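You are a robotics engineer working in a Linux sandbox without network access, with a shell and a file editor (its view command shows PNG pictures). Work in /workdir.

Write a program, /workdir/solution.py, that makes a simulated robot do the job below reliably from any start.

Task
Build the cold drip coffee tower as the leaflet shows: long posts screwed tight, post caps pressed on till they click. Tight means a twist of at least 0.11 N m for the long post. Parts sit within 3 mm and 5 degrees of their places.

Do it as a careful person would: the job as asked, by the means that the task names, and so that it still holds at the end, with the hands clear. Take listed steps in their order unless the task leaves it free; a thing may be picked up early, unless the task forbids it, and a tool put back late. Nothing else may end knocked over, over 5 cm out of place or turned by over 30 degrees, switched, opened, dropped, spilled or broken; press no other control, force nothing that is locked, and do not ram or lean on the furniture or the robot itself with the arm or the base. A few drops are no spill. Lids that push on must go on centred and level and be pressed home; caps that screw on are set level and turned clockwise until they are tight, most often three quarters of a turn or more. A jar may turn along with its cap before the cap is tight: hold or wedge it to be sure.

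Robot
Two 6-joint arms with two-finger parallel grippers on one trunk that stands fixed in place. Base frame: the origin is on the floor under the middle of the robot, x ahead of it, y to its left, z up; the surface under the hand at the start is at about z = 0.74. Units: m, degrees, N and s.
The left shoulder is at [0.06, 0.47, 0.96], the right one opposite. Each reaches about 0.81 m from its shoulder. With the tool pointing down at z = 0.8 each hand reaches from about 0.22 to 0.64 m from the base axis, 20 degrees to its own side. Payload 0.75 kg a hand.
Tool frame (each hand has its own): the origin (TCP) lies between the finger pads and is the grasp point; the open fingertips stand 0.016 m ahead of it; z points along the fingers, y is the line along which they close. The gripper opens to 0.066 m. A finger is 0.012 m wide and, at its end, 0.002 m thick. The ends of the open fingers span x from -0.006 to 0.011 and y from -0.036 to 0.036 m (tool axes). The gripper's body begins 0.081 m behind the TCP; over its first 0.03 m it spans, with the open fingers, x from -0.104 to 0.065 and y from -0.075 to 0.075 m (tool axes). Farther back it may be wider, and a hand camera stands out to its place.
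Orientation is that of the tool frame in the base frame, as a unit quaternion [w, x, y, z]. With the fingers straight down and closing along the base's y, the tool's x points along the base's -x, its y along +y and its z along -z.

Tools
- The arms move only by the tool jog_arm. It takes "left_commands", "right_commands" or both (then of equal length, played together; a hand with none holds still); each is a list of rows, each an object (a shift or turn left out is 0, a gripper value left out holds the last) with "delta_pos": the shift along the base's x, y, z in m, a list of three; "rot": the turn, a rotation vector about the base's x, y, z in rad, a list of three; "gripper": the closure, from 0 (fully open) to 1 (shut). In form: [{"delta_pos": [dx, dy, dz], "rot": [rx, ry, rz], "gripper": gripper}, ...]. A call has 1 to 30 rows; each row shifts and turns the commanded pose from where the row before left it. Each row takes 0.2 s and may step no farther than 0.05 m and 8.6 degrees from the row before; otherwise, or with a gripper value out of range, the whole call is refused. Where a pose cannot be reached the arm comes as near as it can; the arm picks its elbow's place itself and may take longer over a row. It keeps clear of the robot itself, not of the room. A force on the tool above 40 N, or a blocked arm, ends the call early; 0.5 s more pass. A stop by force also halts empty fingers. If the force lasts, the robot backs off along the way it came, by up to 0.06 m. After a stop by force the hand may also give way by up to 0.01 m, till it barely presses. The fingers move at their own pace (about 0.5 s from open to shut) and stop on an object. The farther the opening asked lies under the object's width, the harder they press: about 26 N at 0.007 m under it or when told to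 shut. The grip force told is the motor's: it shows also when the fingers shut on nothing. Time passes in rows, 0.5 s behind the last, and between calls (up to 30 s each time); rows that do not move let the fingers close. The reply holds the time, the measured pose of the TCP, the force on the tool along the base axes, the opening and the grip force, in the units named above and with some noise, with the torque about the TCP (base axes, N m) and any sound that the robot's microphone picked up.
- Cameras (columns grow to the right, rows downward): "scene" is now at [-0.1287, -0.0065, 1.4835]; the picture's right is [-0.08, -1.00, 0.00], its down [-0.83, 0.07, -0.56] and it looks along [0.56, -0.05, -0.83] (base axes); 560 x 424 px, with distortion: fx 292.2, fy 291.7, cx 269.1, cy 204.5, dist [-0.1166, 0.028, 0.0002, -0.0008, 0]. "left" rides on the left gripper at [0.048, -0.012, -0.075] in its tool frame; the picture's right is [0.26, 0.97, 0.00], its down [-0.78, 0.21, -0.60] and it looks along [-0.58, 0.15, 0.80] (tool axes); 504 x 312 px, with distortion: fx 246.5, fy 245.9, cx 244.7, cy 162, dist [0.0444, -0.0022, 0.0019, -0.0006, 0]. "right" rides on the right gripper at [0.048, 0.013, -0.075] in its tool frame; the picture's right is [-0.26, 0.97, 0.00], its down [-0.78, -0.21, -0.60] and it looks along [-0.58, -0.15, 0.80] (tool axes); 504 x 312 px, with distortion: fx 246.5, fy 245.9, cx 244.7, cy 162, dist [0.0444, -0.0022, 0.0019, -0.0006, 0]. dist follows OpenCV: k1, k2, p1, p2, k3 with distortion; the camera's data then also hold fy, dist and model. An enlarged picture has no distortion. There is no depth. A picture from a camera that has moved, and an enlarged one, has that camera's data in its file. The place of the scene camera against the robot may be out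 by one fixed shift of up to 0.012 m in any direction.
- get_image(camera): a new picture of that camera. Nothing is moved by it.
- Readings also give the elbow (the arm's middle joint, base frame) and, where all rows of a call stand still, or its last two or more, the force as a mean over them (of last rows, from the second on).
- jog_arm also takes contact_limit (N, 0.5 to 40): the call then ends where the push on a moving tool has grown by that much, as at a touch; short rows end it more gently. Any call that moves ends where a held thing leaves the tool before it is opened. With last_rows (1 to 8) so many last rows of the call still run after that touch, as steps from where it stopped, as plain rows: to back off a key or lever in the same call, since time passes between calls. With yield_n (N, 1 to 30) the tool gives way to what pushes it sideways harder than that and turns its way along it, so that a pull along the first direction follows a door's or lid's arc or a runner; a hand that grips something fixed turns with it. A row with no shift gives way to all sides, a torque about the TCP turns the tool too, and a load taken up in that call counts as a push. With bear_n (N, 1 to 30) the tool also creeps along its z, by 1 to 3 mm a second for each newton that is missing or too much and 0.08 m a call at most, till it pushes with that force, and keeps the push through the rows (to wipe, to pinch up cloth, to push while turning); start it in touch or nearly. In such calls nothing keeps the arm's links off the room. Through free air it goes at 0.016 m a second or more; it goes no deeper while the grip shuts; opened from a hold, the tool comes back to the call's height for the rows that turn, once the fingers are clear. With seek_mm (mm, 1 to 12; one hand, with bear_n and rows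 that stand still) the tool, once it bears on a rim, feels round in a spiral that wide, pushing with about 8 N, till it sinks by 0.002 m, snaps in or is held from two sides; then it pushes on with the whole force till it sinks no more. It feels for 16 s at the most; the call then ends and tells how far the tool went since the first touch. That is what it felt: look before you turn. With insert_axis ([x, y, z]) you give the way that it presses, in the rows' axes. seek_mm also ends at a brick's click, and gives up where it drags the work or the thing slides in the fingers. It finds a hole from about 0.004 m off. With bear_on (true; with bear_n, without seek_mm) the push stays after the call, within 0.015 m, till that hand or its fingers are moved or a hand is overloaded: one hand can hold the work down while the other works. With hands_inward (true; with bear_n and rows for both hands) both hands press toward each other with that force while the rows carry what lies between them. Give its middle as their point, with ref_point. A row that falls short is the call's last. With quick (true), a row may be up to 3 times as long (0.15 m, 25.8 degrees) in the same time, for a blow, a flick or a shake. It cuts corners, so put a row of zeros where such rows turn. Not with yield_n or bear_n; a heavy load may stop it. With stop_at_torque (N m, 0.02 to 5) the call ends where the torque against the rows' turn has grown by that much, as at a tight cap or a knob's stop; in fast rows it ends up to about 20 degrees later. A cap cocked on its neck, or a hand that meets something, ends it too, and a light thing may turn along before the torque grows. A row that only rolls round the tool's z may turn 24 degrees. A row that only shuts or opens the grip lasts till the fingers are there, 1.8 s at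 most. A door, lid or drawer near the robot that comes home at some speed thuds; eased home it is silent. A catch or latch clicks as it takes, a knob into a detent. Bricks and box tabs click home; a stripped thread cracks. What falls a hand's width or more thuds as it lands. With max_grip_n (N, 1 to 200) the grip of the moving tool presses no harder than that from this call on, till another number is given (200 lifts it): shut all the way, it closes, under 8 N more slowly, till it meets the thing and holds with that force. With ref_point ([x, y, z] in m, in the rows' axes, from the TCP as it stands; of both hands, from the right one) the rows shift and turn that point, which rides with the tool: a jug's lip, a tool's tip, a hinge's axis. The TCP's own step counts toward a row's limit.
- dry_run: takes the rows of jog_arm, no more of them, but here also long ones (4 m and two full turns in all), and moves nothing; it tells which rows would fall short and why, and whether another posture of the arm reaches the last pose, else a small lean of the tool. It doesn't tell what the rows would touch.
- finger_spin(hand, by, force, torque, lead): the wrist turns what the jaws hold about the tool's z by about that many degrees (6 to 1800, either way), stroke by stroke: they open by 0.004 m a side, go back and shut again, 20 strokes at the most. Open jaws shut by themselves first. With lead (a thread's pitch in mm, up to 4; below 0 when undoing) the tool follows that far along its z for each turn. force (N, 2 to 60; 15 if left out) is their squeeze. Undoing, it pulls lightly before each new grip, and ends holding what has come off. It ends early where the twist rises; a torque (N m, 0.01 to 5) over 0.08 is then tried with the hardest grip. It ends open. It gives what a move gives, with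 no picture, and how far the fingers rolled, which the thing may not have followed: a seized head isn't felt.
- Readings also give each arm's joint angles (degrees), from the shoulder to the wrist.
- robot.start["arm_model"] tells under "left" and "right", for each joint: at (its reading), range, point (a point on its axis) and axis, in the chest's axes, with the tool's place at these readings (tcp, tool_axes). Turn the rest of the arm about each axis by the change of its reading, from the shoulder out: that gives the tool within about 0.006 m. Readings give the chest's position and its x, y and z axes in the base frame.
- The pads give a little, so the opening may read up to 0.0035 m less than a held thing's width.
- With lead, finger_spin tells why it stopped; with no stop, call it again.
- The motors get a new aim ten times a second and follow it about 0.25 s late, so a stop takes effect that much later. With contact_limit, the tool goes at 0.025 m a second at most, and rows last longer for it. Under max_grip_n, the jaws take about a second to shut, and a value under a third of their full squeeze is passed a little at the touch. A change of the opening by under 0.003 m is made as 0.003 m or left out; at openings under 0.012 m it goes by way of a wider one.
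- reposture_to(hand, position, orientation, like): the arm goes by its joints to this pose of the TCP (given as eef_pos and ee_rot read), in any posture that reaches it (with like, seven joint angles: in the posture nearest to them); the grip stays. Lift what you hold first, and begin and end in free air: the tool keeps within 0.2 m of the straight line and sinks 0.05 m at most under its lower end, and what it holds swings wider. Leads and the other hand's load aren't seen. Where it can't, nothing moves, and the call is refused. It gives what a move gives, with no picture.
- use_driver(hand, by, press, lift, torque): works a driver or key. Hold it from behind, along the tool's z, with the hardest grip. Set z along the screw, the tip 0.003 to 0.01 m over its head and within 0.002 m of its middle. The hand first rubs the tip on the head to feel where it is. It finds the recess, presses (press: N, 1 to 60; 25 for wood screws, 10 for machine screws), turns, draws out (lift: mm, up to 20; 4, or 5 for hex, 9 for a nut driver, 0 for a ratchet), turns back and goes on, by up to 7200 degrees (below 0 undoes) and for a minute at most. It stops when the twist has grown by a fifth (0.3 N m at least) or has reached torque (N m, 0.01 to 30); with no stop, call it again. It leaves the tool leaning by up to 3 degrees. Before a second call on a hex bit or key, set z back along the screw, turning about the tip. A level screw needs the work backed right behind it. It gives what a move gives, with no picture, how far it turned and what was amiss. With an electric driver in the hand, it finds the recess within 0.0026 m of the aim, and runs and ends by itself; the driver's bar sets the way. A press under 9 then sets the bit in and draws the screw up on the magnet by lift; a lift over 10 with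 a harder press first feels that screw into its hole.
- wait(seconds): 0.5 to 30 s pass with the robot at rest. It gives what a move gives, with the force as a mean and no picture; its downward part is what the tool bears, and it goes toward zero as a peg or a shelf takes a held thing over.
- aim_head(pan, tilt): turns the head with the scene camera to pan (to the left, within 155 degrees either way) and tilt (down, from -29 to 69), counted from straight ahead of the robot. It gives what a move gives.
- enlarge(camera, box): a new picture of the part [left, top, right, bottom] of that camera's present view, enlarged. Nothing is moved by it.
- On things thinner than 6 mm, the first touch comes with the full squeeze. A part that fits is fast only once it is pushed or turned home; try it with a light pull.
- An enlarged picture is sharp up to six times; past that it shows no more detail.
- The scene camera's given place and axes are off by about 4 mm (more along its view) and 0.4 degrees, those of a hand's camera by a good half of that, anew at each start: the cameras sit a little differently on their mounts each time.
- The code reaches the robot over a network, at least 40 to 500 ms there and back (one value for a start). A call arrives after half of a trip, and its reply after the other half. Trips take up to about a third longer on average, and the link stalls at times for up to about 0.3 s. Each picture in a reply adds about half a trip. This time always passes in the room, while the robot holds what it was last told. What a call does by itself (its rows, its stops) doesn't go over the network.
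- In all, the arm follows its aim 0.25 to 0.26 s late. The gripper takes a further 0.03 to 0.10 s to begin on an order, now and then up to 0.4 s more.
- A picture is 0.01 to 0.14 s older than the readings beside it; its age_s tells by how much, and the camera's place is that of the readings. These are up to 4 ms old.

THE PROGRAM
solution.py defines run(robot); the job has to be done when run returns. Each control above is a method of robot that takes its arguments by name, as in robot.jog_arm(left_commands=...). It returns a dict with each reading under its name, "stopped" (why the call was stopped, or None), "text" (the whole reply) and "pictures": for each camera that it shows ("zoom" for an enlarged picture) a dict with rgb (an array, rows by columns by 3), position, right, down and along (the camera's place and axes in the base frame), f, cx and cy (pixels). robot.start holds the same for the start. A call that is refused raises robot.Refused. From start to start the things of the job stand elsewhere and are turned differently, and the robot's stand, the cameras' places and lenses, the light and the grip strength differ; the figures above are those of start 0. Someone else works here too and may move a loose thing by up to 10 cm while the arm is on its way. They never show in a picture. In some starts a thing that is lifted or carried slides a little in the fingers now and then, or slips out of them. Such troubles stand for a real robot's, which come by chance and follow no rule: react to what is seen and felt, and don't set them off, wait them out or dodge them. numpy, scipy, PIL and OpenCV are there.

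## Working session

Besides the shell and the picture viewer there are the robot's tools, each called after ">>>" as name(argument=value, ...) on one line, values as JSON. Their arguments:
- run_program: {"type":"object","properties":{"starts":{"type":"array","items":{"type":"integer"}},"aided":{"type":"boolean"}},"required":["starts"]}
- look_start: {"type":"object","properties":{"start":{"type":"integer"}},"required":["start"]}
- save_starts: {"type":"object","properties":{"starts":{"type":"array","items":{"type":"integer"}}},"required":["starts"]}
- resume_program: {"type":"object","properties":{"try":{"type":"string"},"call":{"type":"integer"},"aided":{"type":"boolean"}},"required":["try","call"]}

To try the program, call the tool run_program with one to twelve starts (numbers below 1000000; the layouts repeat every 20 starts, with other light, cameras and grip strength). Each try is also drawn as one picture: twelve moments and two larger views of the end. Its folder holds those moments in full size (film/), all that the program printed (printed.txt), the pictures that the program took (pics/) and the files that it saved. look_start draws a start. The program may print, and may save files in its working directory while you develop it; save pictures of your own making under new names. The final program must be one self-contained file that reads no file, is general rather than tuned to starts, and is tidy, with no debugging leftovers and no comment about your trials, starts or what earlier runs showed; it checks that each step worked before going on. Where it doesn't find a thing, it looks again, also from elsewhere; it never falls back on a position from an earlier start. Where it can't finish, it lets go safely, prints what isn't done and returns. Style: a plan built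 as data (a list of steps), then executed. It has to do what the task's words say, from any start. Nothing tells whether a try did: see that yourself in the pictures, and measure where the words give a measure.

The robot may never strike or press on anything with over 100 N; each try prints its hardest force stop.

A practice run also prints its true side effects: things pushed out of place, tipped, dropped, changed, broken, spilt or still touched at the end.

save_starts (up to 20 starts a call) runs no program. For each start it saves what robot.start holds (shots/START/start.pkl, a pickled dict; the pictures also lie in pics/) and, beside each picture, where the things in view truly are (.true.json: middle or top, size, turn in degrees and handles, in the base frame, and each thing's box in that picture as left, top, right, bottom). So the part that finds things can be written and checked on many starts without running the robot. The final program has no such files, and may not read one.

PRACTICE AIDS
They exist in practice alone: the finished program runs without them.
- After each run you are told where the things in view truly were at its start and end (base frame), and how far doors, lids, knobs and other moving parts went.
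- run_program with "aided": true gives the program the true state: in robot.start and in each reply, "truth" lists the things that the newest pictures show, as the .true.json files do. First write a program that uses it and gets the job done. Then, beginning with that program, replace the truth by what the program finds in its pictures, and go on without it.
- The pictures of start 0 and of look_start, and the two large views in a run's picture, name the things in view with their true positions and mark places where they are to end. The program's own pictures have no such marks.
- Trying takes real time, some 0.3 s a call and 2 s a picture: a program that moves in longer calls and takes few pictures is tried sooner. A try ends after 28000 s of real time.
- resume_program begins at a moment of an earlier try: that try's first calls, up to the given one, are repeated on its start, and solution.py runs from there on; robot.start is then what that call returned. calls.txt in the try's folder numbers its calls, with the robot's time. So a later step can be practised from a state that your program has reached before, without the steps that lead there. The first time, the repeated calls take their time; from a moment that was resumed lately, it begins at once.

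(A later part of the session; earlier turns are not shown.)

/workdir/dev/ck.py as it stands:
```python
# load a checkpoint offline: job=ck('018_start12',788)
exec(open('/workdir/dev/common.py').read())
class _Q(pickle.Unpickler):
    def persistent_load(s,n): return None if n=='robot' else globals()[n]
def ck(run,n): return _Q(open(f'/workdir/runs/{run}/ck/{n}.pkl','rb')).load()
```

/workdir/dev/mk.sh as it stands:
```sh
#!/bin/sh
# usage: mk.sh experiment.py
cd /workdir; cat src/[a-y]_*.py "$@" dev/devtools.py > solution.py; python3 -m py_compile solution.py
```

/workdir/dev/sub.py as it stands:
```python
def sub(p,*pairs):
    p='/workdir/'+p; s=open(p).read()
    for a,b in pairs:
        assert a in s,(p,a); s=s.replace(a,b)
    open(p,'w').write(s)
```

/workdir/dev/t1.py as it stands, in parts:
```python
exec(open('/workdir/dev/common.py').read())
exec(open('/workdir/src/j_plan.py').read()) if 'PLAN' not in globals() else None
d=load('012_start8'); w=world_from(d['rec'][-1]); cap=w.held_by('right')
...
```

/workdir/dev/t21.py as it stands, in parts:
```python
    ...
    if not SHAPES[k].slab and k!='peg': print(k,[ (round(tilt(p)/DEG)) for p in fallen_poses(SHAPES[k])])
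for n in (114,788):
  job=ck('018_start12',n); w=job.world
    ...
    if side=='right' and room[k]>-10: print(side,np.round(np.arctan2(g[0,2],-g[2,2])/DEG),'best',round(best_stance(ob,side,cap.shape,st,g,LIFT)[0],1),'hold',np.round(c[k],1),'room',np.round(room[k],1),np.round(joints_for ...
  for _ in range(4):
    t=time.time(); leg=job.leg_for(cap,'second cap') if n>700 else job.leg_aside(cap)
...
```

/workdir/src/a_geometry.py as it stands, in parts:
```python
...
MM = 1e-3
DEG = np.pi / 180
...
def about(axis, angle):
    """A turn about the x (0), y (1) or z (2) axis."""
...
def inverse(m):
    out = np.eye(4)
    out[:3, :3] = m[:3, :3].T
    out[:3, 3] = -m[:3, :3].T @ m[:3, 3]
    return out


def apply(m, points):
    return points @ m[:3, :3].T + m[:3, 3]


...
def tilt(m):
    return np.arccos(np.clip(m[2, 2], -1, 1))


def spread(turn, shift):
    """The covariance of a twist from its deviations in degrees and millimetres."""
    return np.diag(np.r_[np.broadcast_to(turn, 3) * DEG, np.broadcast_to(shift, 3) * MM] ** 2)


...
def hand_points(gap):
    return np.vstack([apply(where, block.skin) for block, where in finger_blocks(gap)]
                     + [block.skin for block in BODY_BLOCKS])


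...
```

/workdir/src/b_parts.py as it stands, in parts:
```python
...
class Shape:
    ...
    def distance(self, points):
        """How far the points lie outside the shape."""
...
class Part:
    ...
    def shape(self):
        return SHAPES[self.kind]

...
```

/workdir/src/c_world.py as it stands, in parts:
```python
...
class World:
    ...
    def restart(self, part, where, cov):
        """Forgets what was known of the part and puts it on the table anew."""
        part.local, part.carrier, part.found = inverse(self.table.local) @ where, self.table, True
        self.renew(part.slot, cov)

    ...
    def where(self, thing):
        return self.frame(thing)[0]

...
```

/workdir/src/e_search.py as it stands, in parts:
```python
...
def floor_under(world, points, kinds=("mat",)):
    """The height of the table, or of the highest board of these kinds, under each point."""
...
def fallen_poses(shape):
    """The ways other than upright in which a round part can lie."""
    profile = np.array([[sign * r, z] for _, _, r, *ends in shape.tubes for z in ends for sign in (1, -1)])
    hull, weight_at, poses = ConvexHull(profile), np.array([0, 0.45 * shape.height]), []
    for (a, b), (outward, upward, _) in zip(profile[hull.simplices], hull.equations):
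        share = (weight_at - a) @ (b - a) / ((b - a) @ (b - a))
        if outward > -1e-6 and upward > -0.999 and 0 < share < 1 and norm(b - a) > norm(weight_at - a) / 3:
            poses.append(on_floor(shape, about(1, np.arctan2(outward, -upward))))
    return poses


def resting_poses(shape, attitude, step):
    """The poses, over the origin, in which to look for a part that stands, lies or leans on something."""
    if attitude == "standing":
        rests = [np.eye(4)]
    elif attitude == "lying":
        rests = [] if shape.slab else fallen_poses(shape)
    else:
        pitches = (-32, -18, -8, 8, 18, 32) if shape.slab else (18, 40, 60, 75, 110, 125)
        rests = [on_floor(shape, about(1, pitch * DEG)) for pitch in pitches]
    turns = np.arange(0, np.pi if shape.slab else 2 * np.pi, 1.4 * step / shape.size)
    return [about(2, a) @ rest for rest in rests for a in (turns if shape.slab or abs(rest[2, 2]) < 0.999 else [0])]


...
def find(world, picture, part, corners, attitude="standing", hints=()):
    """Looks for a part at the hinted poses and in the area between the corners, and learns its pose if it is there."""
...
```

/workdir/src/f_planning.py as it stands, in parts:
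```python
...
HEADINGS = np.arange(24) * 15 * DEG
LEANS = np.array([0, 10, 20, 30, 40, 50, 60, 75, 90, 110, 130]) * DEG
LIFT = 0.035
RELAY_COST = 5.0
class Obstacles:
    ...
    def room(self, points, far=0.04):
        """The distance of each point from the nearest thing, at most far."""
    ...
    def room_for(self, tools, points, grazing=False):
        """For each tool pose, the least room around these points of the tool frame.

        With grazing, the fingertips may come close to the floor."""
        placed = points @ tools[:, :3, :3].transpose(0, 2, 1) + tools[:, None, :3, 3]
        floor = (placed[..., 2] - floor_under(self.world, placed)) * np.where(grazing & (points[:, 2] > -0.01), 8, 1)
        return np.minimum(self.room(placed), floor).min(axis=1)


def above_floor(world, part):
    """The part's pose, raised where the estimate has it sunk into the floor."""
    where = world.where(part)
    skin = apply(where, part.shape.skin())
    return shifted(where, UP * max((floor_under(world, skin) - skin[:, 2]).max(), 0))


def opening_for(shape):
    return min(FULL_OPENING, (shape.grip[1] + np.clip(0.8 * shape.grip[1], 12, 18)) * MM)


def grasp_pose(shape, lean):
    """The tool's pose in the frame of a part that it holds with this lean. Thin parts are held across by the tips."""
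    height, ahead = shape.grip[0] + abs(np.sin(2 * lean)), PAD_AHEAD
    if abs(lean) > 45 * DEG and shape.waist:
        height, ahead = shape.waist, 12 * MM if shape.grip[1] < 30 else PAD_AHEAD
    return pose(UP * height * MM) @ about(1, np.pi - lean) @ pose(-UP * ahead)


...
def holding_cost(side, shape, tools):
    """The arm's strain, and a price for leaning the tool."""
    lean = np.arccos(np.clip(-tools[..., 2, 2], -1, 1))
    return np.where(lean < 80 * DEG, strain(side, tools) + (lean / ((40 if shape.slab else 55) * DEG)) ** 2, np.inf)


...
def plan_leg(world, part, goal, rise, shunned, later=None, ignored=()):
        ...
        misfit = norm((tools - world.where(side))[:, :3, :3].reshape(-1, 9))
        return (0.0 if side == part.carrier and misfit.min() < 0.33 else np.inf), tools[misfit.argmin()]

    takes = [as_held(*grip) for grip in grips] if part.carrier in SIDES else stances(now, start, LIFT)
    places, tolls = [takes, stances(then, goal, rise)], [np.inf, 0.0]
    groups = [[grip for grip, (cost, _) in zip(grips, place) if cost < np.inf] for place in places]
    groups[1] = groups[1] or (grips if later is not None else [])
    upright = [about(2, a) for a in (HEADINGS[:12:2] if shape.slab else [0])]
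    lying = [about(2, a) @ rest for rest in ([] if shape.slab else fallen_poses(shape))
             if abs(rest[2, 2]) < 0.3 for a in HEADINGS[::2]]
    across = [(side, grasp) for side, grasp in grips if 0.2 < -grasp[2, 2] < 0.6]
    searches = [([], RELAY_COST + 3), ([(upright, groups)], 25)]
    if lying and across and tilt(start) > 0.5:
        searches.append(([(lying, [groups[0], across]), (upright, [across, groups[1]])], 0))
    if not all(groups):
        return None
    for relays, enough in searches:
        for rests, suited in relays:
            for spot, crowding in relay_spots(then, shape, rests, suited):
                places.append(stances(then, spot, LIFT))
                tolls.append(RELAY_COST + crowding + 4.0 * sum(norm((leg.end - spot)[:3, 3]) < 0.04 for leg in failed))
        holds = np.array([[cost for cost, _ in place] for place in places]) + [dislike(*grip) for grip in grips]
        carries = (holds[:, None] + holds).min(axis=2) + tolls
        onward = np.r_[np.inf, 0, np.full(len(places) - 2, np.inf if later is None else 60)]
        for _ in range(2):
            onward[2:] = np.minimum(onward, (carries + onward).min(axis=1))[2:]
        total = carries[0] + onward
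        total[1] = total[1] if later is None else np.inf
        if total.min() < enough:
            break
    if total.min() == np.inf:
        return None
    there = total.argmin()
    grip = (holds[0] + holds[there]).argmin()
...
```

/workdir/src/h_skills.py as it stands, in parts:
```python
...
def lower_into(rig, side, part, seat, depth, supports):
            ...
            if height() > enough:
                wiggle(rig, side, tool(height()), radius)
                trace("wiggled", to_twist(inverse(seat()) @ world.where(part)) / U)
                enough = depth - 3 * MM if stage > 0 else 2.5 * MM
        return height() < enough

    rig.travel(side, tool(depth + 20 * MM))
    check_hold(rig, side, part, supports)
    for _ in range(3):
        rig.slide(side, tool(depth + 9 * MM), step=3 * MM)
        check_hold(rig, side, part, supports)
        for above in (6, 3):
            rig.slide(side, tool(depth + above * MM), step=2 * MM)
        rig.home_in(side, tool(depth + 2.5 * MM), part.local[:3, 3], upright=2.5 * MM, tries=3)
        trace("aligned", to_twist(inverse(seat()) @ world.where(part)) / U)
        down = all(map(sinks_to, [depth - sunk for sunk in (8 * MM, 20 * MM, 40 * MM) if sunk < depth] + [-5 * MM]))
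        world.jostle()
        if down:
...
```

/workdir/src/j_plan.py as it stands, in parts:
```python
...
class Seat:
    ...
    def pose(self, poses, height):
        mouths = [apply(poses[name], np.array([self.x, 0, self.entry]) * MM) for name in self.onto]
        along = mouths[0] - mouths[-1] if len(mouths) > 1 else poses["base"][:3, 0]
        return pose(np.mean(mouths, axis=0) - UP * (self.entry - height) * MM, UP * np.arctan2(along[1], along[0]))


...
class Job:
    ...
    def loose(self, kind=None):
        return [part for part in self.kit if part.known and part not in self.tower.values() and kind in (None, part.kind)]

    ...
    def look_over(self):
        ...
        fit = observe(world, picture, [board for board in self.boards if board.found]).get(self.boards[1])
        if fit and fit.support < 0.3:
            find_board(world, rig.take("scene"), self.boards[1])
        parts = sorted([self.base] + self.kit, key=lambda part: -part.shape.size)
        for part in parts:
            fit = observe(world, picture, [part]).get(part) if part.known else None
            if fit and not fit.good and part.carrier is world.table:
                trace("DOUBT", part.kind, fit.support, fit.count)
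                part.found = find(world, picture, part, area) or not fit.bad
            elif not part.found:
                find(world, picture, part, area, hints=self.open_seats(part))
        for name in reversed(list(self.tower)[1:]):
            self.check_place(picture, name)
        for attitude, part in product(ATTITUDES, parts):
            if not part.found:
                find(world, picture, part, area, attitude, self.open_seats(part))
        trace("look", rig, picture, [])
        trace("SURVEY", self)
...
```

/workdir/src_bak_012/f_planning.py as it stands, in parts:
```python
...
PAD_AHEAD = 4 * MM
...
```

```bash
cd /workdir; cat > dev/t24.py <<'E'
exec(open('/workdir/dev/ck.py').read())
job=ck('018_start12',788); w=job.world
cap=max(job.loose('cap'),key=lambda p:w.where(p)[0,3])
W=pose([.5813,-.2595,.752])@about(2,np.arctan2(.13,.7))@about(1,135*DEG)@pose(-cap.shape.middle)
w.restart(cap,W,spread(1,1)); st=above_floor(w,cap); print(st[:3,3]-W[:3,3], floor_under(w,W[None,:3,3]))
pts=hand_points(opening_for(cap.shape))
for lean in (130,140,150,160,170,-130,-140,-150,-160):
  g=grasp_pose(cap.shape,lean*DEG)
  for a in range(-30,31,15):
    tool=st@about(2,(a+(180 if lean>0 else 0))*DEG)@g
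    P=apply(tool,pts); out=[]
    for part in w.parts:
        if part is cap or part.kind=='mat': continue
        dd=part.shape.distance(apply(inverse(w.where(part)),P))
        if dd.min()<0.012: out.append((part.kind,round(dd.min()/MM,1),np.round(pts[dd.argmin()]/MM).astype(int).tolist()))
    print(lean,a,'toollean',round(np.arccos(-tool[2,2])/DEG),'hold',np.round(holding_cost('right',cap.shape,tool),1),'floor',round((P[:,2]-floor_under(w,P)).min()/MM,1),out)
E
python3 dev/t24.py | cut -c1-200
```

```text
[-0.  0.  0.] [0.74]
130 -30 toollean 91 hold inf floor -109.1 [('leaflet', np.float64(-0.1), [-6, 21, 16]), ('water cup', np.float64(-1.1), [30, -16, -120]), ('peg', np.float64(2.4), [7, -19, -55]), ('peg', np.float64(4.
130 -15 toollean 94 hold inf floor -118.2 [('leaflet', np.float64(0.8), [-6, 21, 16]), ('base', np.float64(-0.1), [24, -75, -78]), ('water cup', np.float64(-0.7), [30, 0, -120]), ('peg', np.float64(3.
130 0 toollean 95 hold inf floor -118.1 [('leaflet', np.float64(2.6), [-6, 21, 16]), ('base', np.float64(-7.7), [24, -75, -120]), ('water cup', np.float64(0.6), [30, 16, -120]), ('peg', np.float64(4.4
130 15 toollean 94 hold inf floor -118.2 [('leaflet', np.float64(6.8), [-3, 21, 16]), ('base', np.float64(-10.8), [8, -56, -120]), ('long post', np.float64(-6.4), [24, -75, -120]), ('water cup', np.fl
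130 30 toollean 91 hold inf floor -109.1 [('leaflet', np.float64(7.0), [-6, -18, 16]), ('base', np.float64(-9.9), [-8, -56, -120]), ('long post', np.float64(-0.6), [24, -56, -120]), ('water cup', np.f
140 -30 toollean 81 hold inf floor -90.7 [('leaflet', np.float64(0.3), [-6, 21, 16]), ('water cup', np.float64(-1.4), [30, -16, -172]), ('peg', np.float64(0.7), [7, -19, -55]), ('peg', np.float64(2.8)
140 -15 toollean 84 hold inf floor -96.5 [('leaflet', np.float64(1.3), [-6, 21, 16]), ('base', np.float64(-1.5), [24, -75, -78]), ('water cup', np.float64(-0.1), [30, 0, -172]), ('peg', np.float64(3.5
140 0 toollean 85 hold inf floor -95.3 [('leaflet', np.float64(3.7), [-6, 21, 16]), ('base', np.float64(-5.4), [-8, -75, -120]), ('long post', np.float64(10.8), [24, -75, -99]), ('water cup', np.float
140 15 toollean 84 hold inf floor -96.5 [('leaflet', np.float64(7.0), [0, 21, 16]), ('base', np.float64(-9.0), [-8, -56, -78]), ('long post', np.float64(-7.7), [8, -75, -120]), ('water cup', np.float6
140 30 toollean 81 hold inf floor -90.7 [('leaflet', np.float64(7.6), [-6, -18, 16]), ('base', np.float64(-11.0), [-22, -46, -81]), ('long post', np.float64(0.7), [-8, -56, -120]), ('water cup', np.fl
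150 -30 toollean 72 hold inf floor -70.6 [('leaflet', np.float64(0.9), [-6, 21, 16]), ('base', np.float64(6.0), [24, -75, -78]), ('water cup', np.float64(-1.5), [-45, -26, -150]), ('peg', np.float64(-
150 -15 toollean 74 hold inf floor -76.2 [('leaflet', np.float64(2.0), [-6, 21, 16]), ('base', np.float64(-2.3), [8, -75, -78]), ('water cup', np.float64(-1.4), [-45, 9, -150]), ('peg', np.float64(4.7
150 0 toollean 75 hold inf floor -74.9 [('leaflet', np.float64(4.2), [-3, 21, 16]), ('base', np.float64(-9.2), [-24, -75, -120]), ('long post', np.float64(10.6), [-8, -75, -99]), ('water cup', np.floa
150 15 toollean 74 hold inf floor -76.2 [('leaflet', np.float64(7.1), [3, 21, 16]), ('base', np.float64(-8.7), [-24, -56, -78]), ('long post', np.float64(-6.4), [-8, -75, -120]), ('water cup', np.floa
150 30 toollean 72 hold inf floor -70.6 [('leaflet', np.float64(8.4), [-6, -18, 16]), ('base', np.float64(-10.2), [-50, -26, -134]), ('long post', np.float64(-0.8), [-24, -56, -120]), ('water cup', np
160 -30 toollean 63 hold inf floor -48.7 [('leaflet', np.float64(1.6), [-6, 21, 16]), ('base', np.float64(5.0), [8, -75, -78]), ('water cup', np.float64(-1.6), [-69, -26, -134]), ('peg', np.float64(0.
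160 -15 toollean 64 hold inf floor -53.7 [('leaflet', np.float64(2.8), [-6, 21, 16]), ('base', np.float64(-2.5), [-8, -75, -78]), ('water cup', np.float64(-1.0), [-30, 16, -172]), ('peg', np.float64(3
160 0 toollean 65 hold inf floor -52.2 [('leaflet', np.float64(4.8), [-3, 21, 16]), ('base', np.float64(-4.3), [-24, -75, -78]), ('long post', np.float64(10.0), [8, -75, -120]), ('water cup', np.float
160 15 toollean 64 hold inf floor -53.7 [('leaflet', np.float64(6.5), [3, 21, 16]), ('base', np.float64(-0.4), [-22, -45, -55]), ('long post', np.float64(-5.0), [-24, -75, -120]), ('water cup', np.flo
160 30 toollean 63 hold inf floor -48.7 [('leaflet', np.float64(8.5), [6, 18, 16]), ('base', np.float64(-10.0), [-72, -26, -119]), ('long post', np.float64(6.6), [-24, -56, -120]), ('shelf', np.float6
170 -30 toollean 54 hold inf floor -25.5 [('leaflet', np.float64(2.5), [-6, 21, 16]), ('base', np.float64(5.1), [-8, -75, -78]), ('water cup', np.float64(-1.2), [-30, -32, -138]), ('peg', np.float64(7
170 -15 toollean 55 hold inf floor -29.7 [('leaflet', np.float64(3.4), [6, 21, 16]), ('base', np.float64(-1.3), [-24, -75, -78]), ('water cup', np.float64(-1.4), [-69, -26, -134]), ('peg', np.float64(
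170 0 toollean 55 hold inf floor -27.8 [('leaflet', np.float64(4.3), [6, 21, 16]), ('base', np.float64(9.8), [-22, -45, -55]), ('long post', np.float64(10.0), [-8, -75, -120]), ('water cup', np.float6
170 15 toollean 55 hold inf floor -29.7 [('leaflet', np.float64(5.6), [6, 21, 16]), ('base', np.float64(6.8), [-106, -26, -119]), ('long post', np.float64(2.8), [-24, -75, -120]), ('shelf', np.float64
170 30 toollean 54 hold inf floor -25.5 [('leaflet', np.float64(7.8), [6, 18, 16]), ('base', np.float64(-10.4), [-106, -26, -119]), ('water cup', np.float64(-1.4), [-30, 32, -155]), ('peg', np.float64
-130 -30 toollean 91 hold inf floor -70.9 [('leaflet', np.float64(-0.1), [6, -21, 16]), ('water cup', np.float64(-1.1), [-30, 16, -120]), ('peg', np.float64(2.4), [-7, 19, -55]), ('peg', np.float64(4.
-130 -15 toollean 94 hold inf floor -75.6 [('leaflet', np.float64(0.8), [6, -21, 16]), ('base', np.float64(-0.1), [-24, 75, -78]), ('water cup', np.float64(-1.1), [-66, -26, -150]), ('peg', np.float64
-130 0 toollean 95 hold inf floor -73.9 [('leaflet', np.float64(2.6), [6, -21, 16]), ('base', np.float64(-7.7), [-24, 75, -120]), ('water cup', np.float64(0.2), [-38, -9, -119]), ('peg', np.float64(4.
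-130 15 toollean 94 hold inf floor -75.6 [('leaflet', np.float64(6.8), [3, -21, 16]), ('base', np.float64(-10.8), [-8, 56, -120]), ('long post', np.float64(-6.4), [-24, 75, -120]), ('water cup', np.fl
-130 30 toollean 91 hold inf floor -70.9 [('leaflet', np.float64(7.0), [6, 18, 16]), ('base', np.float64(-9.9), [8, 56, -120]), ('long post', np.float64(-0.6), [-24, 56, -120]), ('water cup', np.float
-140 -30 toollean 81 hold inf floor -56.1 [('leaflet', np.float64(0.3), [6, -21, 16]), ('water cup', np.float64(-1.4), [-30, 16, -172]), ('peg', np.float64(0.7), [-7, 19, -55]), ('peg', np.float64(2.8
-140 -15 toollean 84 hold inf floor -59.0 [('leaflet', np.float64(1.3), [6, -21, 16]), ('base', np.float64(-1.5), [-24, 75, -78]), ('water cup', np.float64(-1.3), [-25, -26, -150]), ('peg', np.float64
-140 0 toollean 85 hold inf floor -56.8 [('leaflet', np.float64(3.7), [6, -21, 16]), ('base', np.float64(-5.4), [8, 75, -120]), ('long post', np.float64(10.8), [-24, 75, -99]), ('water cup', np.float6
-140 15 toollean 84 hold inf floor -59.0 [('leaflet', np.float64(7.0), [0, -21, 16]), ('base', np.float64(-9.0), [8, 56, -78]), ('long post', np.float64(-7.7), [-8, 75, -120]), ('water cup', np.float6
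-140 30 toollean 81 hold inf floor -56.1 [('leaflet', np.float64(7.6), [6, 18, 16]), ('base', np.float64(-11.0), [22, 46, -81]), ('long post', np.float64(0.7), [8, 56, -120]), ('water cup', np.float64
-150 -30 toollean 72 hold inf floor -40.2 [('leaflet', np.float64(0.9), [6, -21, 16]), ('base', np.float64(6.0), [-24, 75, -78]), ('water cup', np.float64(-1.4), [-10, 32, -172]), ('peg', np.float64(-
-150 -15 toollean 74 hold inf floor -42.8 [('leaflet', np.float64(2.0), [6, -21, 16]), ('base', np.float64(-2.3), [-8, 75, -78]), ('water cup', np.float64(-0.2), [-31, -9, -134]), ('peg', np.float64(4
-150 0 toollean 75 hold inf floor -40.4 [('leaflet', np.float64(4.2), [3, -21, 16]), ('base', np.float64(-9.2), [24, 75, -120]), ('long post', np.float64(10.6), [8, 75, -99]), ('water cup', np.float64
-150 15 toollean 74 hold inf floor -42.8 [('leaflet', np.float64(7.1), [-3, -21, 16]), ('base', np.float64(-8.7), [24, 56, -78]), ('long post', np.float64(-6.4), [8, 75, -120]), ('water cup', np.float
-150 30 toollean 72 hold inf floor -40.2 [('leaflet', np.float64(8.4), [6, 18, 16]), ('base', np.float64(-8.8), [38, 26, -100]), ('long post', np.float64(-0.8), [24, 56, -120]), ('water cup', np.float
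-160 -30 toollean 63 hold inf floor -23.3 [('leaflet', np.float64(1.6), [6, -21, 16]), ('base', np.float64(5.0), [-8, 75, -78]), ('water cup', np.float64(-1.3), [10, 32, -172]), ('peg', np.float64(0.6
-160 -15 toollean 64 hold inf floor -25.3 [('leaflet', np.float64(2.8), [6, -21, 16]), ('base', np.float64(-2.5), [8, 75, -78]), ('water cup', np.float64(-1.0), [30, -16, -172]), ('peg', np.float64(3.
-160 0 toollean 65 hold inf floor -22.7 [('leaflet', np.float64(4.8), [3, -21, 16]), ('base', np.float64(-4.3), [24, 75, -78]), ('long post', np.float64(10.0), [-8, 75, -120]), ('water cup', np.float6
-160 15 toollean 64 hold inf floor -25.3 [('leaflet', np.float64(6.5), [-3, -21, 16]), ('base', np.float64(-0.4), [22, 45, -55]), ('long post', np.float64(-5.0), [24, 75, -120]), ('water cup', np.floa
-160 30 toollean 63 hold inf floor -23.3 [('leaflet', np.float64(8.5), [-6, -18, 16]), ('base', np.float64(-7.9), [66, 26, -100]), ('long post', np.float64(6.6), [24, 56, -120]), ('shelf', np.float64(
```

```bash
cd /workdir; sed -i 's/(180 if lean>0 else 0)/(0 if lean>0 else 180)/; s/range(-30,31,15)/(-15,0,15)/; s/(130,140,150,160,170,-130,-140,-150,-160)/(130,140,150,160,-130,-150)/; s/round(dd.min()\/MM,1)/round(float(dd.min()\/MM),1)/' dev/t24.py; python3 dev/t24.py | cut -c1-140
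```

```text
[-0.  0.  0.] [0.74]
130 -15 toollean 12 hold 0.7 floor 2.9 [('leaflet', -1.2, [-78, 26, -88])]
130 0 toollean 5 hold 0.3 floor 6.8 [('leaflet', -1.2, [-64, 9, -88])]
130 15 toollean 12 hold 0.1 floor 2.9 [('leaflet', -1.2, [-86, 26, -150])]
140 -15 toollean 11 hold 0.1 floor 3.1 [('leaflet', -1.5, [-106, -9, -104])]
140 0 toollean 5 hold 0.0 floor 6.8 [('leaflet', -1.5, [-106, -9, -119])]
140 15 toollean 11 hold 0.1 floor 3.1 [('leaflet', -0.7, [-78, -9, -88])]
150 -15 toollean 17 hold 0.2 floor 2.2 [('leaflet', 0.7, [-6, -21, 16])]
150 0 toollean 15 hold 0.1 floor 5.9 [('leaflet', 1.8, [-6, -21, 16])]
150 15 toollean 17 hold 0.1 floor 2.2 [('leaflet', 0.7, [-106, -9, -88])]
160 -15 toollean 26 hold 0.6 floor 1.5 [('leaflet', 1.1, [-6, -21, 16])]
160 0 toollean 25 hold 0.9 floor 5.2 [('leaflet', 2.1, [-6, -21, 16]), ('shelf', 11.6, [24, 75, -120])]
160 15 toollean 26 hold 1.4 floor 1.5 [('leaflet', 3.8, [-6, -21, 16])]
-130 -15 toollean 12 hold inf floor 2.9 [('leaflet', -1.3, [66, 9, -86])]
-130 0 toollean 5 hold 3.2 floor 6.8 [('leaflet', -1.0, [66, -26, -86])]
-130 15 toollean 12 hold 2.8 floor 2.9 [('leaflet', -0.7, [52, -9, -72])]
-150 -15 toollean 17 hold 2.8 floor 2.2 [('leaflet', 0.7, [6, 21, 16]), ('water cup', 4.6, [-106, 9, -88])]
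-150 0 toollean 15 hold 2.6 floor 5.9 [('leaflet', 1.8, [6, 21, 16]), ('water cup', 2.0, [-106, 26, -88])]
-150 15 toollean 17 hold 2.6 floor 2.2 [('leaflet', 4.2, [6, 21, 16]), ('water cup', -0.6, [-106, 26, -88])]
```

```bash
cd /workdir; python3 - <<'E'
import sys; sys.path.insert(0,'dev')
from sub import sub
sub('src/f_planning.py',
("75, 90, 110, 130])","75, 90, 110, 130, 160])"),
("""        With grazing, the fingertips may come close to the floor.\"\"\"
""","""        With grazing, the fingertips may come close to the floor, and a little nearer to things.\"\"\"
"""),
("""        floor = (placed[..., 2] - floor_under(self.world, placed)) * np.where(grazing & (points[:, 2] > -0.01), 8, 1)
        return np.minimum(self.room(placed), floor).min(axis=1)
""","""        tips = grazing & (points[:, 2] > -0.01)
        floor = (placed[..., 2] - floor_under(self.world, placed)) * np.where(tips, 8, 1)
        return np.minimum(self.room(placed) + tips * 2.5 * MM, floor).min(axis=1)
"""),
("""        height, ahead = shape.waist, 12 * MM if shape.grip[1] < 30 else PAD_AHEAD
""","""        height = shape.waist
        if shape.grip[1] < 30:
            ahead = 12 * MM if abs(lean) < 140 * DEG else 15 * MM
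"""),
("""    lying = [about(2, a) @ rest for rest in ([] if shape.slab else fallen_poses(shape))
             if abs(rest[2, 2]) < 0.3 for a in HEADINGS[::2]]
    across = [(side, grasp) for side, grasp in grips if 0.2 < -grasp[2, 2] < 0.6]
    searches = [([], RELAY_COST + 3), ([(upright, groups)], 25)]
    if lying and across and tilt(start) > 0.5:
        searches.append(([(lying, [groups[0], across]), (upright, [across, groups[1]])], 0))
""","""    fallen = [about(2, a) @ rest for rest in fallen_poses(shape) for a in HEADINGS[::2]]
    lying, tipped = [[rest for rest in fallen if low < rest[2, 2] < high] for low, high in ((-0.3, 0.3), (-0.9, -0.3))]
    across, from_below = [[(side, grasp) for side, grasp in grips if low < grasp[2, 2] < high]
                          for low, high in ((-0.6, -0.2), (0.2, 0.8))]
    searches = [([], RELAY_COST + 3), ([(upright, groups)], 25)]
    if lying and across and tilt(start) > 0.5:
        searches.append(([(lying, [groups[0] + from_below, across]), (upright, [across, groups[1]])], 60))
        if tipped and from_below:
            searches.append(([(tipped, [groups[0], from_below])], 0))
"""),
("for _ in range(2):\n            onward","for _ in range(3):\n            onward"))
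sub('src/e_search.py',
("""    \"\"\"The ways other than upright in which a round part can lie.\"\"\"
""","""    \"\"\"The ways other than upright in which a round part can lie.\"\"\"
    if shape.slab:
        return []
"""),
("rests = [] if shape.slab else fallen_poses(shape)","rests = fallen_poses(shape)"))
E
sed -i 's/for n in (114,788)/for n in (788,)/; s/for _ in range(4)/for _ in range(6)/' dev/t21.py; python3 dev/t21.py | tail -n +9 | cut -c1-150
```

```text
right 90.0 best inf hold inf room -1.5 [ 20.  83.  11.   8. 130.  12.]
right 110.0 best inf hold inf room -1.3 [ 20.  80.  11.   5. 113.  11.]
right 130.0 best inf hold 0.1 room -1.2 [18. 59. 51. 12. 73. 13.]
right 160.0 best 2.7 hold 1.4 room 8.4 [22. 41. 90.  0. 22. 24.]
right -130.0 best inf hold 2.8 room -0.7 [  18.   59.   51.   12.   73. -167.]
right -160.0 best inf hold 4.5 room 2.0 [  20.   41.   93.   17.   19. -159.]
7 right True 28.5 lean 161.0 160 [370.31  87.64 769.33] 135
5 left True 15.9 lean 111.0 110 [328.45  62.16 761.65] 90
1 right False 7.7 lean 74.0 75 [ 450.91 -187.56  960.07] 0
```

```bash
cd /workdir; for s in 10 11 12 13 14; do echo == $s; grep -E "SETBACK|DOUBT|wiggled|end real" runs/018_start$s/log.txt | cut -c1-150 | head -14; done; cat dev/lg.sh
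```

```text
== 10
[202 321] SETBACK put on: second long post the long post does not sit in its place
[928 1212] end real 2206 cpu 125
== 11
[259 406] wiggled [-0.15 -0.44 -0.5  -0.24 -4.13  7.6 ]
[260 412] wiggled [ 0.3   0.92  0.24 -3.1   1.   -1.15]
[441 655] SETBACK put on: filter cup the filter cup is not where it was
[453 666] DOUBT filter cup 0.11435047 178
[910 1248] end real 2214 cpu 128
== 12
[144 195] wiggled [-0.12 -0.37 -0.    0.01 -1.29  8.28]
[145 201] wiggled [-0.72 -0.41 -0.06  0.49 -4.96  8.42]
[797 970] SETBACK put on: second cap there is no way to carry the cap
[809 978] SETBACK put on: second cap there is no way to carry the cap
[821 986] SETBACK put on: second cap there is no way to carry the cap
[831 992] DOUBT cap 0.82857144 35
[831 992] SETBACK put on: second cap there is no way to carry the cap
[841 998] SETBACK put on: second cap there is no way to carry the cap
[851 1004] SETBACK put on: second cap there is no way to carry the cap
[853 1010] end real 1804 cpu 127
== 13
[607 943] SETBACK put on: upper shelf the shelf is not where it was
[619 952] DOUBT shelf 0.2606216 255
[673 1040] SETBACK put on: upper shelf the right arm was stopped: stopped in row 10 (right hand): the held thing left the tool; the commanded pose is 
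[955 1436] end real 2454 cpu 136
== 14
[879 1021] end real 1899 cpu 125
#!/bin/sh
# usage: lg.sh RUN from to [width]
awk -v a=$2 -v b=$3 '{n=substr($1,2)+0; if(n>=a&&n<=b)print}' /workdir/runs/$1/log.txt | sed -E 's/(left|right) joints allow a turn[^|]*\|? ?//' | cut -c1-${4:-210}
```

```bash
cd /workdir; for s in 10 11 12 13 14; do echo == $s; grep -E "heard|\] press" runs/018_start$s/log.txt | sed -E 's/\[[-0-9. ]+\] None//' | cut -c1-90 | awk '/heard/{print prev; print} {prev=$0}' | head -8;  done
```

```text
== 10
== 11
== 12
== 13
== 14
```

```bash
cd /workdir; sh dev/lg.sh 018_start10 178 225 190 | grep -v " move " | head -50; echo; sh dev/lg.sh 018_start12 138 160 170 | head -40
```

```text
[179 293] look scene 1335 
[180 293] look right 250 shelf:1.00/149/1.1 MOVED *longpo:0.93/75/0.4
[180 293] look scene 1335 !*longpo:0.55/47/1.4
[180 293] picked [-1.13  0.07  0.2  -0.2  -1.38 -1.94] 0.0183 None
[182 298] look scene 1289 *base:0.86/148/0.7
[183 298] look right 250 longpo:0.93/53/0.9 *base:1.00/56/1.1 MOVED *longpo:0.95/75/0.6
[183 298] look scene 1289 
[185 301] look scene 1275 *base:0.88/107/0.3
[186 301] look right 250 !longpo:0.69/29/1.0 *base:1.00/71/1.0 *longpo:0.93/75/0.8
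[186 301] look scene 1275 
[191 308] aligned [-0.11  0.16  0.04 -0.78  0.4   9.57]
[192 310] stage 1 [ 0.06 -0.01 -0.17 -0.94 -0.6   3.86]
[193 312] stage -5 [ 0.36 -0.04 -0.32 -0.32  0.11  0.83]
[195 313] look scene 1276 *base:0.93/84/1.4
[196 313] look right 250 longpo:0.95/17/0.4 *base:1.00/86/1.5 *longpo:0.97/75/2.7
[196 313] look scene 1276 
[196 313] down [ 0.16  0.16 -0.42 -0.33  0.01  1.03]
[201 321] look scene 1276 *base:0.88/82/1.3 *longpo:0.88/15/1.8
[202 321] look right 351 longpo:0.94/52/1.3 shortp:0.89/98/0.6 *base:1.00/99/1.9 *longpo:0.90/80/2.0 shortp:0.94/17/0.5
[202 321] SEATED? second long post [-1.91 -4.46  0.76] 3.1 None
[202 321] SETBACK put on: second long post the long post does not sit in its place
[205 325] STEP put on: second long post cpu 41
[214 329] look scene 1400 mat:0.93/113/0.6 leafle:1.00/51/0.8 base:1.00/194/3.1 shelf:0.97/235/1.9 shelf:0.98/246/2.6 longpo:0.96/84/0.9 longpo:0.88/98/2.2 shortp:0.96/98/1.0 shortp:0.94/98/
[214 329] SURVEY lost [] tower 2 base [ 517 -187  764] | long po [ 494 -120  832] | carafe [353  46 781] | shelf [544 187 754] | filter  [494  45 776] | stem fi [341 -94 776] | short p [ 569
[214 329] SEATED? second long post [-2.14 -4.36  0.75] 3.0 None
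[214 329] LEG long post right  cost 0.1 grasp lean 10 from [ 491. -120.  774.] [39. 43. 66. -2. 64. 23.] to [ 496. -121.  773.] [39. 41. 69. -1. 59.  7.]
[217 340] look scene 1323 *longpo:0.88/96/1.2
[218 340] look right 456 MOVED *longpo:0.94/96/0.8 base:1.00/85/1.7
[221 344] look scene 1338 *longpo:0.89/28/2.1
[222 344] look right 284 *longpo:0.88/97/1.0 base:0.96/72/1.4 !filter:0.64/33/0.8
[225 349] look scene 1338 

[138 183]   move left 2 q [-54  54  44   2  62   3] dq [ 0.14 -0.27  0.45 -0.23 -0.53  0.42] dp [0.9 0.2 0.8] w ++---+ F [-14  18   0] 
[139 184]   move left 2 q [-54  55  43   2  62   3] dq [ 0.11  0.18 -0.41 -0.05  0.61  0.37] dp [ 0.5  1.2 -0.1] w -+-++- F [-14  21  -1] 
[140 186]   move left 1 q [-54  55  44   2  62   2] dq [ 0.11  0.09  0.03 -0.01 -0.05 -0.38] dp [ 0.9  0.8 -1.1] w --++-- F [ 17 -22  -2] 
[141 186]   move left 1 q [-54  55  44   2  61   3] dq [ 0.01  0.14 -0.02  0.19 -0.17  0.39] dp [ 0.8  0.1 -1.2] w --++-+ F [ 12 -17  -3] 
[142 188]   move left 1 q [-55  55  44   2  62   2] dq [-0.04  0.07  0.   -0.17  0.57 -0.26] dp [-1.9  1.1 -1.5] w --+-+- F [ 1 -1 -6] 
[142 188] aligned [ 0.26  0.65  0.22 -2.91  1.    9.55]
[143 189]   move left 5 q [-55  55  44   2  60   2] dq [-0.05 -0.37 -0.59 -0.16 -0.07  0.07] dp [ 1.1 -3.3  8. ] w -+++-+ F [ 2 -2  8] 
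[143 189] stage 1 [-0.8  -0.66 -0.09  2.53 -4.05  8.54]
[144 195]   move left 25 q [-55  54  45   2  61   2] dq [-0.17 -0.78  0.18  0.27 -0.8  -0.19] dp [ 1.1 -3.4  8.6] w -++++- F [-10  14   4] 
[144 195] wiggled [-0.12 -0.37 -0.    0.01 -1.29  8.28]
[145 201]   move left 25 q [-55  55  44   2  60   2] dq [-0.21 -0.48 -0.38 -0.18 -1.   -0.09] dp [ 0.9 -6.4  8.9] w -+--++ F [-8 13  2] 
[145 201] wiggled [-0.72 -0.41 -0.06  0.49 -4.96  8.42]
[146 202]   move left 3 q [-55  55  42   2  61   2] dq [-0.14  0.43 -1.07  0.14  0.16 -0.16] dp [ 0.8 -3.1  1.8] w ----++ F [ 0  1 -7] 
[147 204]   move left 3 q [-55  54  45   2  61   2] dq [-0.05 -0.47  1.46 -0.16 -1.09  0.21] dp [-1.7  0.6 -2.8] w +-++++ F [ 17 -23  -3] 
[148 204] look scene 1380 *base:0.97/245/0.4
[149 204] look left 250 *base:0.98/85/0.7 MOVED *longpo:0.90/91/0.5
[149 204] look scene 1380 *longpo:1.00/21/0.6
[150 206]   move left 2 q [-55  55  41   3  65   2] dq [ 0.13 -0.44  0.14  0.22 -0.16 -0.19] dp [2.1 0.6 4.2] w -+-++- F [-15  21  -1] 
[151 207]   move left 4 q [-55  56  41   3  65   2] dq [-0.05  0.19 -0.15  0.02  0.19 -0.03] dp [-0.6  0.  -1.4] w -++--+ F [ 3 -5  4] 
[152 208]   move left 1 q [-55  56  40   3  65   2] dq [-0.04  0.19 -0.56 -0.28  0.33  0.13] dp [-0.6 -1.4  1. ] w --+--+ F [ 14 -19  -3] 
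[153 209]   move left 1 q [-55  56  42   3  64   2] dq [-0.06 -0.25  1.05  0.1  -0.8   0.21] dp [-0.9  0.6 -3. ] w --++-- F [ 5 -8 -6] 
[154 210]   move left 1 q [-55  56  40   3  65   1] dq [-0.07 -0.08 -0.55  0.    0.72 -0.28] dp [-0.6 -0.4  3.6] w -+--+- F [-14  21  -1] 
[154 210] aligned [-0.01  0.12  0.18 -0.76 -0.55 14.67]
[155 213]   move left 8 q [-55  56  42   3  63   2] dq [ 0.02 -0.05 -0.01  0.   -0.12 -0.16] dp [ 0.5 -0.3  0.7] w +++--+ F [-1  1  6] 
[155 213] stage 1 [-0.16 -0.1   0.17  0.69 -0.43  1.29]
[156 215]   move left 4 q [-55  57  42   3  63   2] dq [ 0.06 -0.3  -0.56 -0.12  0.62 -0.09] dp [ 0.8 -0.5  6.1] w +++--+ F [ 5 -8 12] 
[156 215] stage -5 [-0.27 -0.07  0.16  0.89 -0.66  1.11]
[158 216] look scene 1365 *base:0.97/227/0.4
[159 216] look left 250 *base:1.00/77/0.6 *longpo:0.86/92/2.6
[159 216] look scene 1365 *longpo:0.90/23/1.6
[159 216] down [-0.02  0.12  0.15  0.24  0.02  1.05]
```

```bash
cd /workdir; for s in 10 11 12 13 14; do echo == $s; grep -E "snap|click|\] press|SEATED. (first|second) cap" runs/018_start$s/log.txt | cut -c1-130 | head -24 | awk '/\] press/{n++; last=$0; next} {if(n)print n" presses, last: "last; n=0; print}';  done
```

```text
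== 10
[702 945] SEATED? first cap [ -22.61 -152.49 -207.7 ] 0.7 None
[702 945] SEATED? first cap [ -88.4  -181.77 -207.69] 0.7 None
[741 995] SEATED? first cap [ 0.94 -0.56 -0.67] 0.5 None
3 presses, last: [752 1011] press 8 10 [-0.91 -0.81 -1.03] [1.8, 0.2, 17.8] None
[753 1013] CALL jog_arm {} right joints allow a turn about the tool's z of: [180.0, -160.0] | heard: snap
1 presses, last: [753 1013] press 10 10 [-0.36 -0.44 -1.24] [0.7, 0.2, 20.8] None
[758 1018] SEATED? first cap [-0.05  0.14  0.28] 0.4 None
[767 1022] SEATED? second cap [ 117.69 -152.51 -208.11] 0.7 None
[805 1071] SEATED? second cap [-0.2   0.13 -0.17] 0.2 None
3 presses, last: [818 1090] press 8 10 [-0.73 -0.52 -1.08] [1.5, -1.2, 15.1] None
[819 1091] CALL jog_arm {} right joints allow a turn about the tool's z of: [180.0, -160.0] | heard: snap
1 presses, last: [819 1091] press 10 10 [-0.87 -0.02 -1.3 ] [8.3, 4.4, 21.1] None
[824 1096] SEATED? second cap [-0.14 -0.03  0.09] 0.8 None
== 11
[688 968] SEATED? first cap [  -4.98 -133.36 -208.97] 0.2 None
[688 968] SEATED? first cap [ -58.79 -146.99 -209.29] 0.3 None
[723 1018] SEATED? first cap [-0.7   0.06 -0.25] 0.4 None
4 presses, last: [736 1037] press 10 10 [ 0.87 -0.5  -1.04] [0.4, 0.4, 16.7] None
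[737 1038] CALL jog_arm {} right joints allow a turn about the tool's z of: [170.0, -170.0] | heard: snap
1 presses, last: [737 1038] press 12 10 [ 1.42  0.3  -1.45] [6.1, 6.2, 25.3] None
[742 1043] SEATED? first cap [-0.26 -0.12  0.6 ] 0.4 None
[751 1049] SEATED? second cap [ 135.52 -133.48 -208.89] 0.2 None
[787 1100] SEATED? second cap [ 0.08 -0.64  0.01] 0.6 None
4 presses, last: [801 1120] press 10 20 [ 0.78 -0.69 -1.03] [5.5, -8.3, 24.2] None
[802 1122] CALL jog_arm {} left joints allow a turn about the tool's z of: [180.0, -160.0] | heard: snap
1 presses, last: [802 1122] press 12 20 [-0.08 -0.83 -1.53] [-1.2, 0.6, 21.9] None
[807 1127] SEATED? second cap [0.03 0.07 0.91] 0.5 None
== 12
[732 893] SEATED? first cap [ 207.6   -44.17 -208.13] 0.3 None
[732 893] SEATED? first cap [-219.59 -125.44 -204.65] 112.7 None
[768 934] SEATED? first cap [ 0.07  0.24 -0.63] 0.4 None
5 presses, last: [782 958] press 12 20 [-0.59 -0.91 -0.56] [-6.7, -3.8, 18.6] None
[783 959] CALL jog_arm {} right joints allow a turn about the tool's z of: [170.0, -180.0] | heard: snap
1 presses, last: [783 959] press 14 20 [ 0.2  -0.44 -0.76] [1.7, 5.6, 25.5] None
[788 965] SEATED? first cap [0.08 0.03 0.24] 0.3 None
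[797 970] SEATED? second cap [ -78.85 -125.9  -205.09] 112.9 None
[809 978] SEATED? second cap [ -78.57 -128.03 -205.57] 112.0 None
[821 986] SEATED? second cap [ -80.06 -126.16 -205.64] 115.4 None
[831 992] SEATED? second cap [ -80.04 -126.13 -205.62] 115.4 None
[841 998] SEATED? second cap [ -80.02 -126.88 -206.19] 116.7 None
[851 1004] SEATED? second cap [ -80.22 -127.32 -206.56] 117.4 None
== 13
[733 1123] SEATED? first cap [-156.93  154.91 -208.75] 0.3 None
[733 1123] SEATED? first cap [-298.86   61.67 -209.37] 0.5 None
[772 1184] SEATED? first cap [-0.    0.01 -0.81] 0.5 None
2 presses, last: [782 1201] press 6 10 [-0.28 -0.55  0.03] [5.2, 4.5, 15.7] None
[783 1202] CALL jog_arm {} right joints allow a turn about the tool's z of: [170.0, -170.0] | heard: snap
1 presses, last: [783 1202] press 8 10 [ 0.58  0.78 -0.22] [8.5, 6.0, 19.4] None
[788 1208] SEATED? first cap [ 0.27 -0.3  -0.23] 0.4 None
[797 1214] SEATED? second cap [ -16.68  154.85 -208.67] 0.3 None
[835 1273] SEATED? second cap [-0.37 -0.66 -0.93] 0.2 None
2 presses, last: [844 1289] press 6 0 [ 0.46 -0.08 -0.2 ] [1.6, 1.0, 13.6] None
[845 1290] CALL jog_arm {} right joints allow a turn about the tool's z of: [170.0, -170.0] | heard: snap
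1 presses, last: [845 1290] press 8 0 [-0.36 -0.13 -1.12] [-0.3, -0.7, 14.4] None
[850 1296] SEATED? second cap [ 0.02 -0.2   0.17] 0.1 None
== 14
[655 781] SEATED? first cap [-170.06   80.86 -209.47] 0.6 None
[655 781] SEATED? first cap [-152.88  135.64 -209.1 ] 0.5 None
[694 831] SEATED? first cap [-0.35  0.47 -0.59] 0.1 None
4 presses, last: [706 846] press 10 10 [-0.79 -0.9  -0.68] [1.3, 3.5, 19.9] None
[707 848] CALL jog_arm {} right joints allow a turn about the tool's z of: [170.0, -170.0] | heard: snap
1 presses, last: [707 848] press 12 10 [-0.81 -0.05 -1.11] [2.8, 5.5, 22.7] None
[712 852] SEATED? first cap [ 0.39 -0.19  0.43] 0.6 None
[721 857] SEATED? second cap [ -29.22   80.48 -208.86] 0.7 None
[759 904] SEATED? second cap [ 0.14  0.02 -0.24] 0.8 None
2 presses, last: [770 918] press 6 0 [ 0.89  0.89 -0.02] [7.8, 5.2, 17.6] None
[771 919] CALL jog_arm {} right joints allow a turn about the tool's z of: [160.0, -180.0] | heard: snap
1 presses, last: [771 919] press 8 0 [-0.24 -0.16 -0.98] [-1.1, 0.6, 14.7] None
[776 924] SEATED? second cap [-0.01 -0.07  0.49] 0.3 None
```

```bash
cd /workdir; python3 - <<'E'
import sys; sys.path.insert(0,'dev')
from sub import sub
sub('src/j_plan.py',("""                part.found = find(world, picture, part, area) or not fit.bad
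""","""                part.found = find(world, picture, part, area) or (not fit.bad and tilt(part.local) < 0.3)
"""))
E
(for k in 0 1 2 3 4; do OMP_NUM_THREADS=1 timeout 100 python3 dev/t6.py $k 2>&1 | tail -1 | sed -E 's/ c[0-9.]+ l[0-9]+ //g; s/\[[^]]*\]//g' | cut -c1-260; done) > /tmp/a.out 2>&1 &
(for k in 5 6 7 8 9; do OMP_NUM_THREADS=1 timeout 100 python3 dev/t6.py $k 2>&1 | tail -1 | sed -E 's/ c[0-9.]+ l[0-9]+ //g; s/\[[^]]*\]//g'| cut -c1-260; done) > /tmp/b.out 2>&1; wait; cat /tmp/a.out /tmp/b.out; sh dev/mk.sh dev/x0.py
```

```text
0 21s RELAY cap r>t0t6+1|longpo l|longpo l|carafe l|shelf r|filter l|stemfi l|shortp r|shortp r|shelf l|cap l|cap r|waterc r|lid r
1 15s longpo l|longpo l|carafe l|shelf r|filter l|stemfi r|shortp r|shortp r|shelf l|cap l|cap r|waterc r|lid r
2 19s longpo l|DRAG 12 lean 20|longpo l|carafe l|shelf l|filter l|RELAY stemfi l>t99|RELAY stemfi l>t0|stemfi l|shortp r|shortp r|shelf r|cap l|cap r|waterc l|lid r
3 16s longpo r|longpo r|carafe r|shelf r|filter r|stemfi r|shortp r|shortp r|RELAY shelf l>t0|shelf r|cap r|cap r|waterc r|lid r
4 17s longpo l|RELAY aside filter cup|DRAG 19 lean 20|longpo l|carafe r|shelf r|filter r|stemfi r|shortp r|shortp r|shelf l|cap r|cap l|waterc r|lid r
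5 14s longpo l|longpo l|carafe r|shelf r|filter l|stemfi r|shortp r|shortp r|shelf l|cap r|cap l|waterc r|lid r
6 16s longpo r|longpo r|carafe r|shelf r|filter r|stemfi r|shortp r|shortp r|RELAY shelf l>t0|shelf r|cap r|cap r|waterc r|lid r
7 22s RELAY aside carafe|DRAG 44 lean 20|longpo l|RELAY longpo l>t0|longpo r|carafe r|shelf r|filter l|stemfi r|shortp r|shortp r|RELAY cap r>t0t4+1|RELAY shelf l>t0|shelf r|cap r|cap r|waterc r|lid r
8 18s longpo l|longpo l|carafe l|shelf r|filter l|stemfi r|shortp r|shortp r|shelf l|cap l|cap r|waterc l|lid r
9 13s longpo l|longpo l|carafe r|shelf r|filter r|stemfi l|shortp r|shortp r|shelf l|cap l|cap l|waterc r|lid r
```

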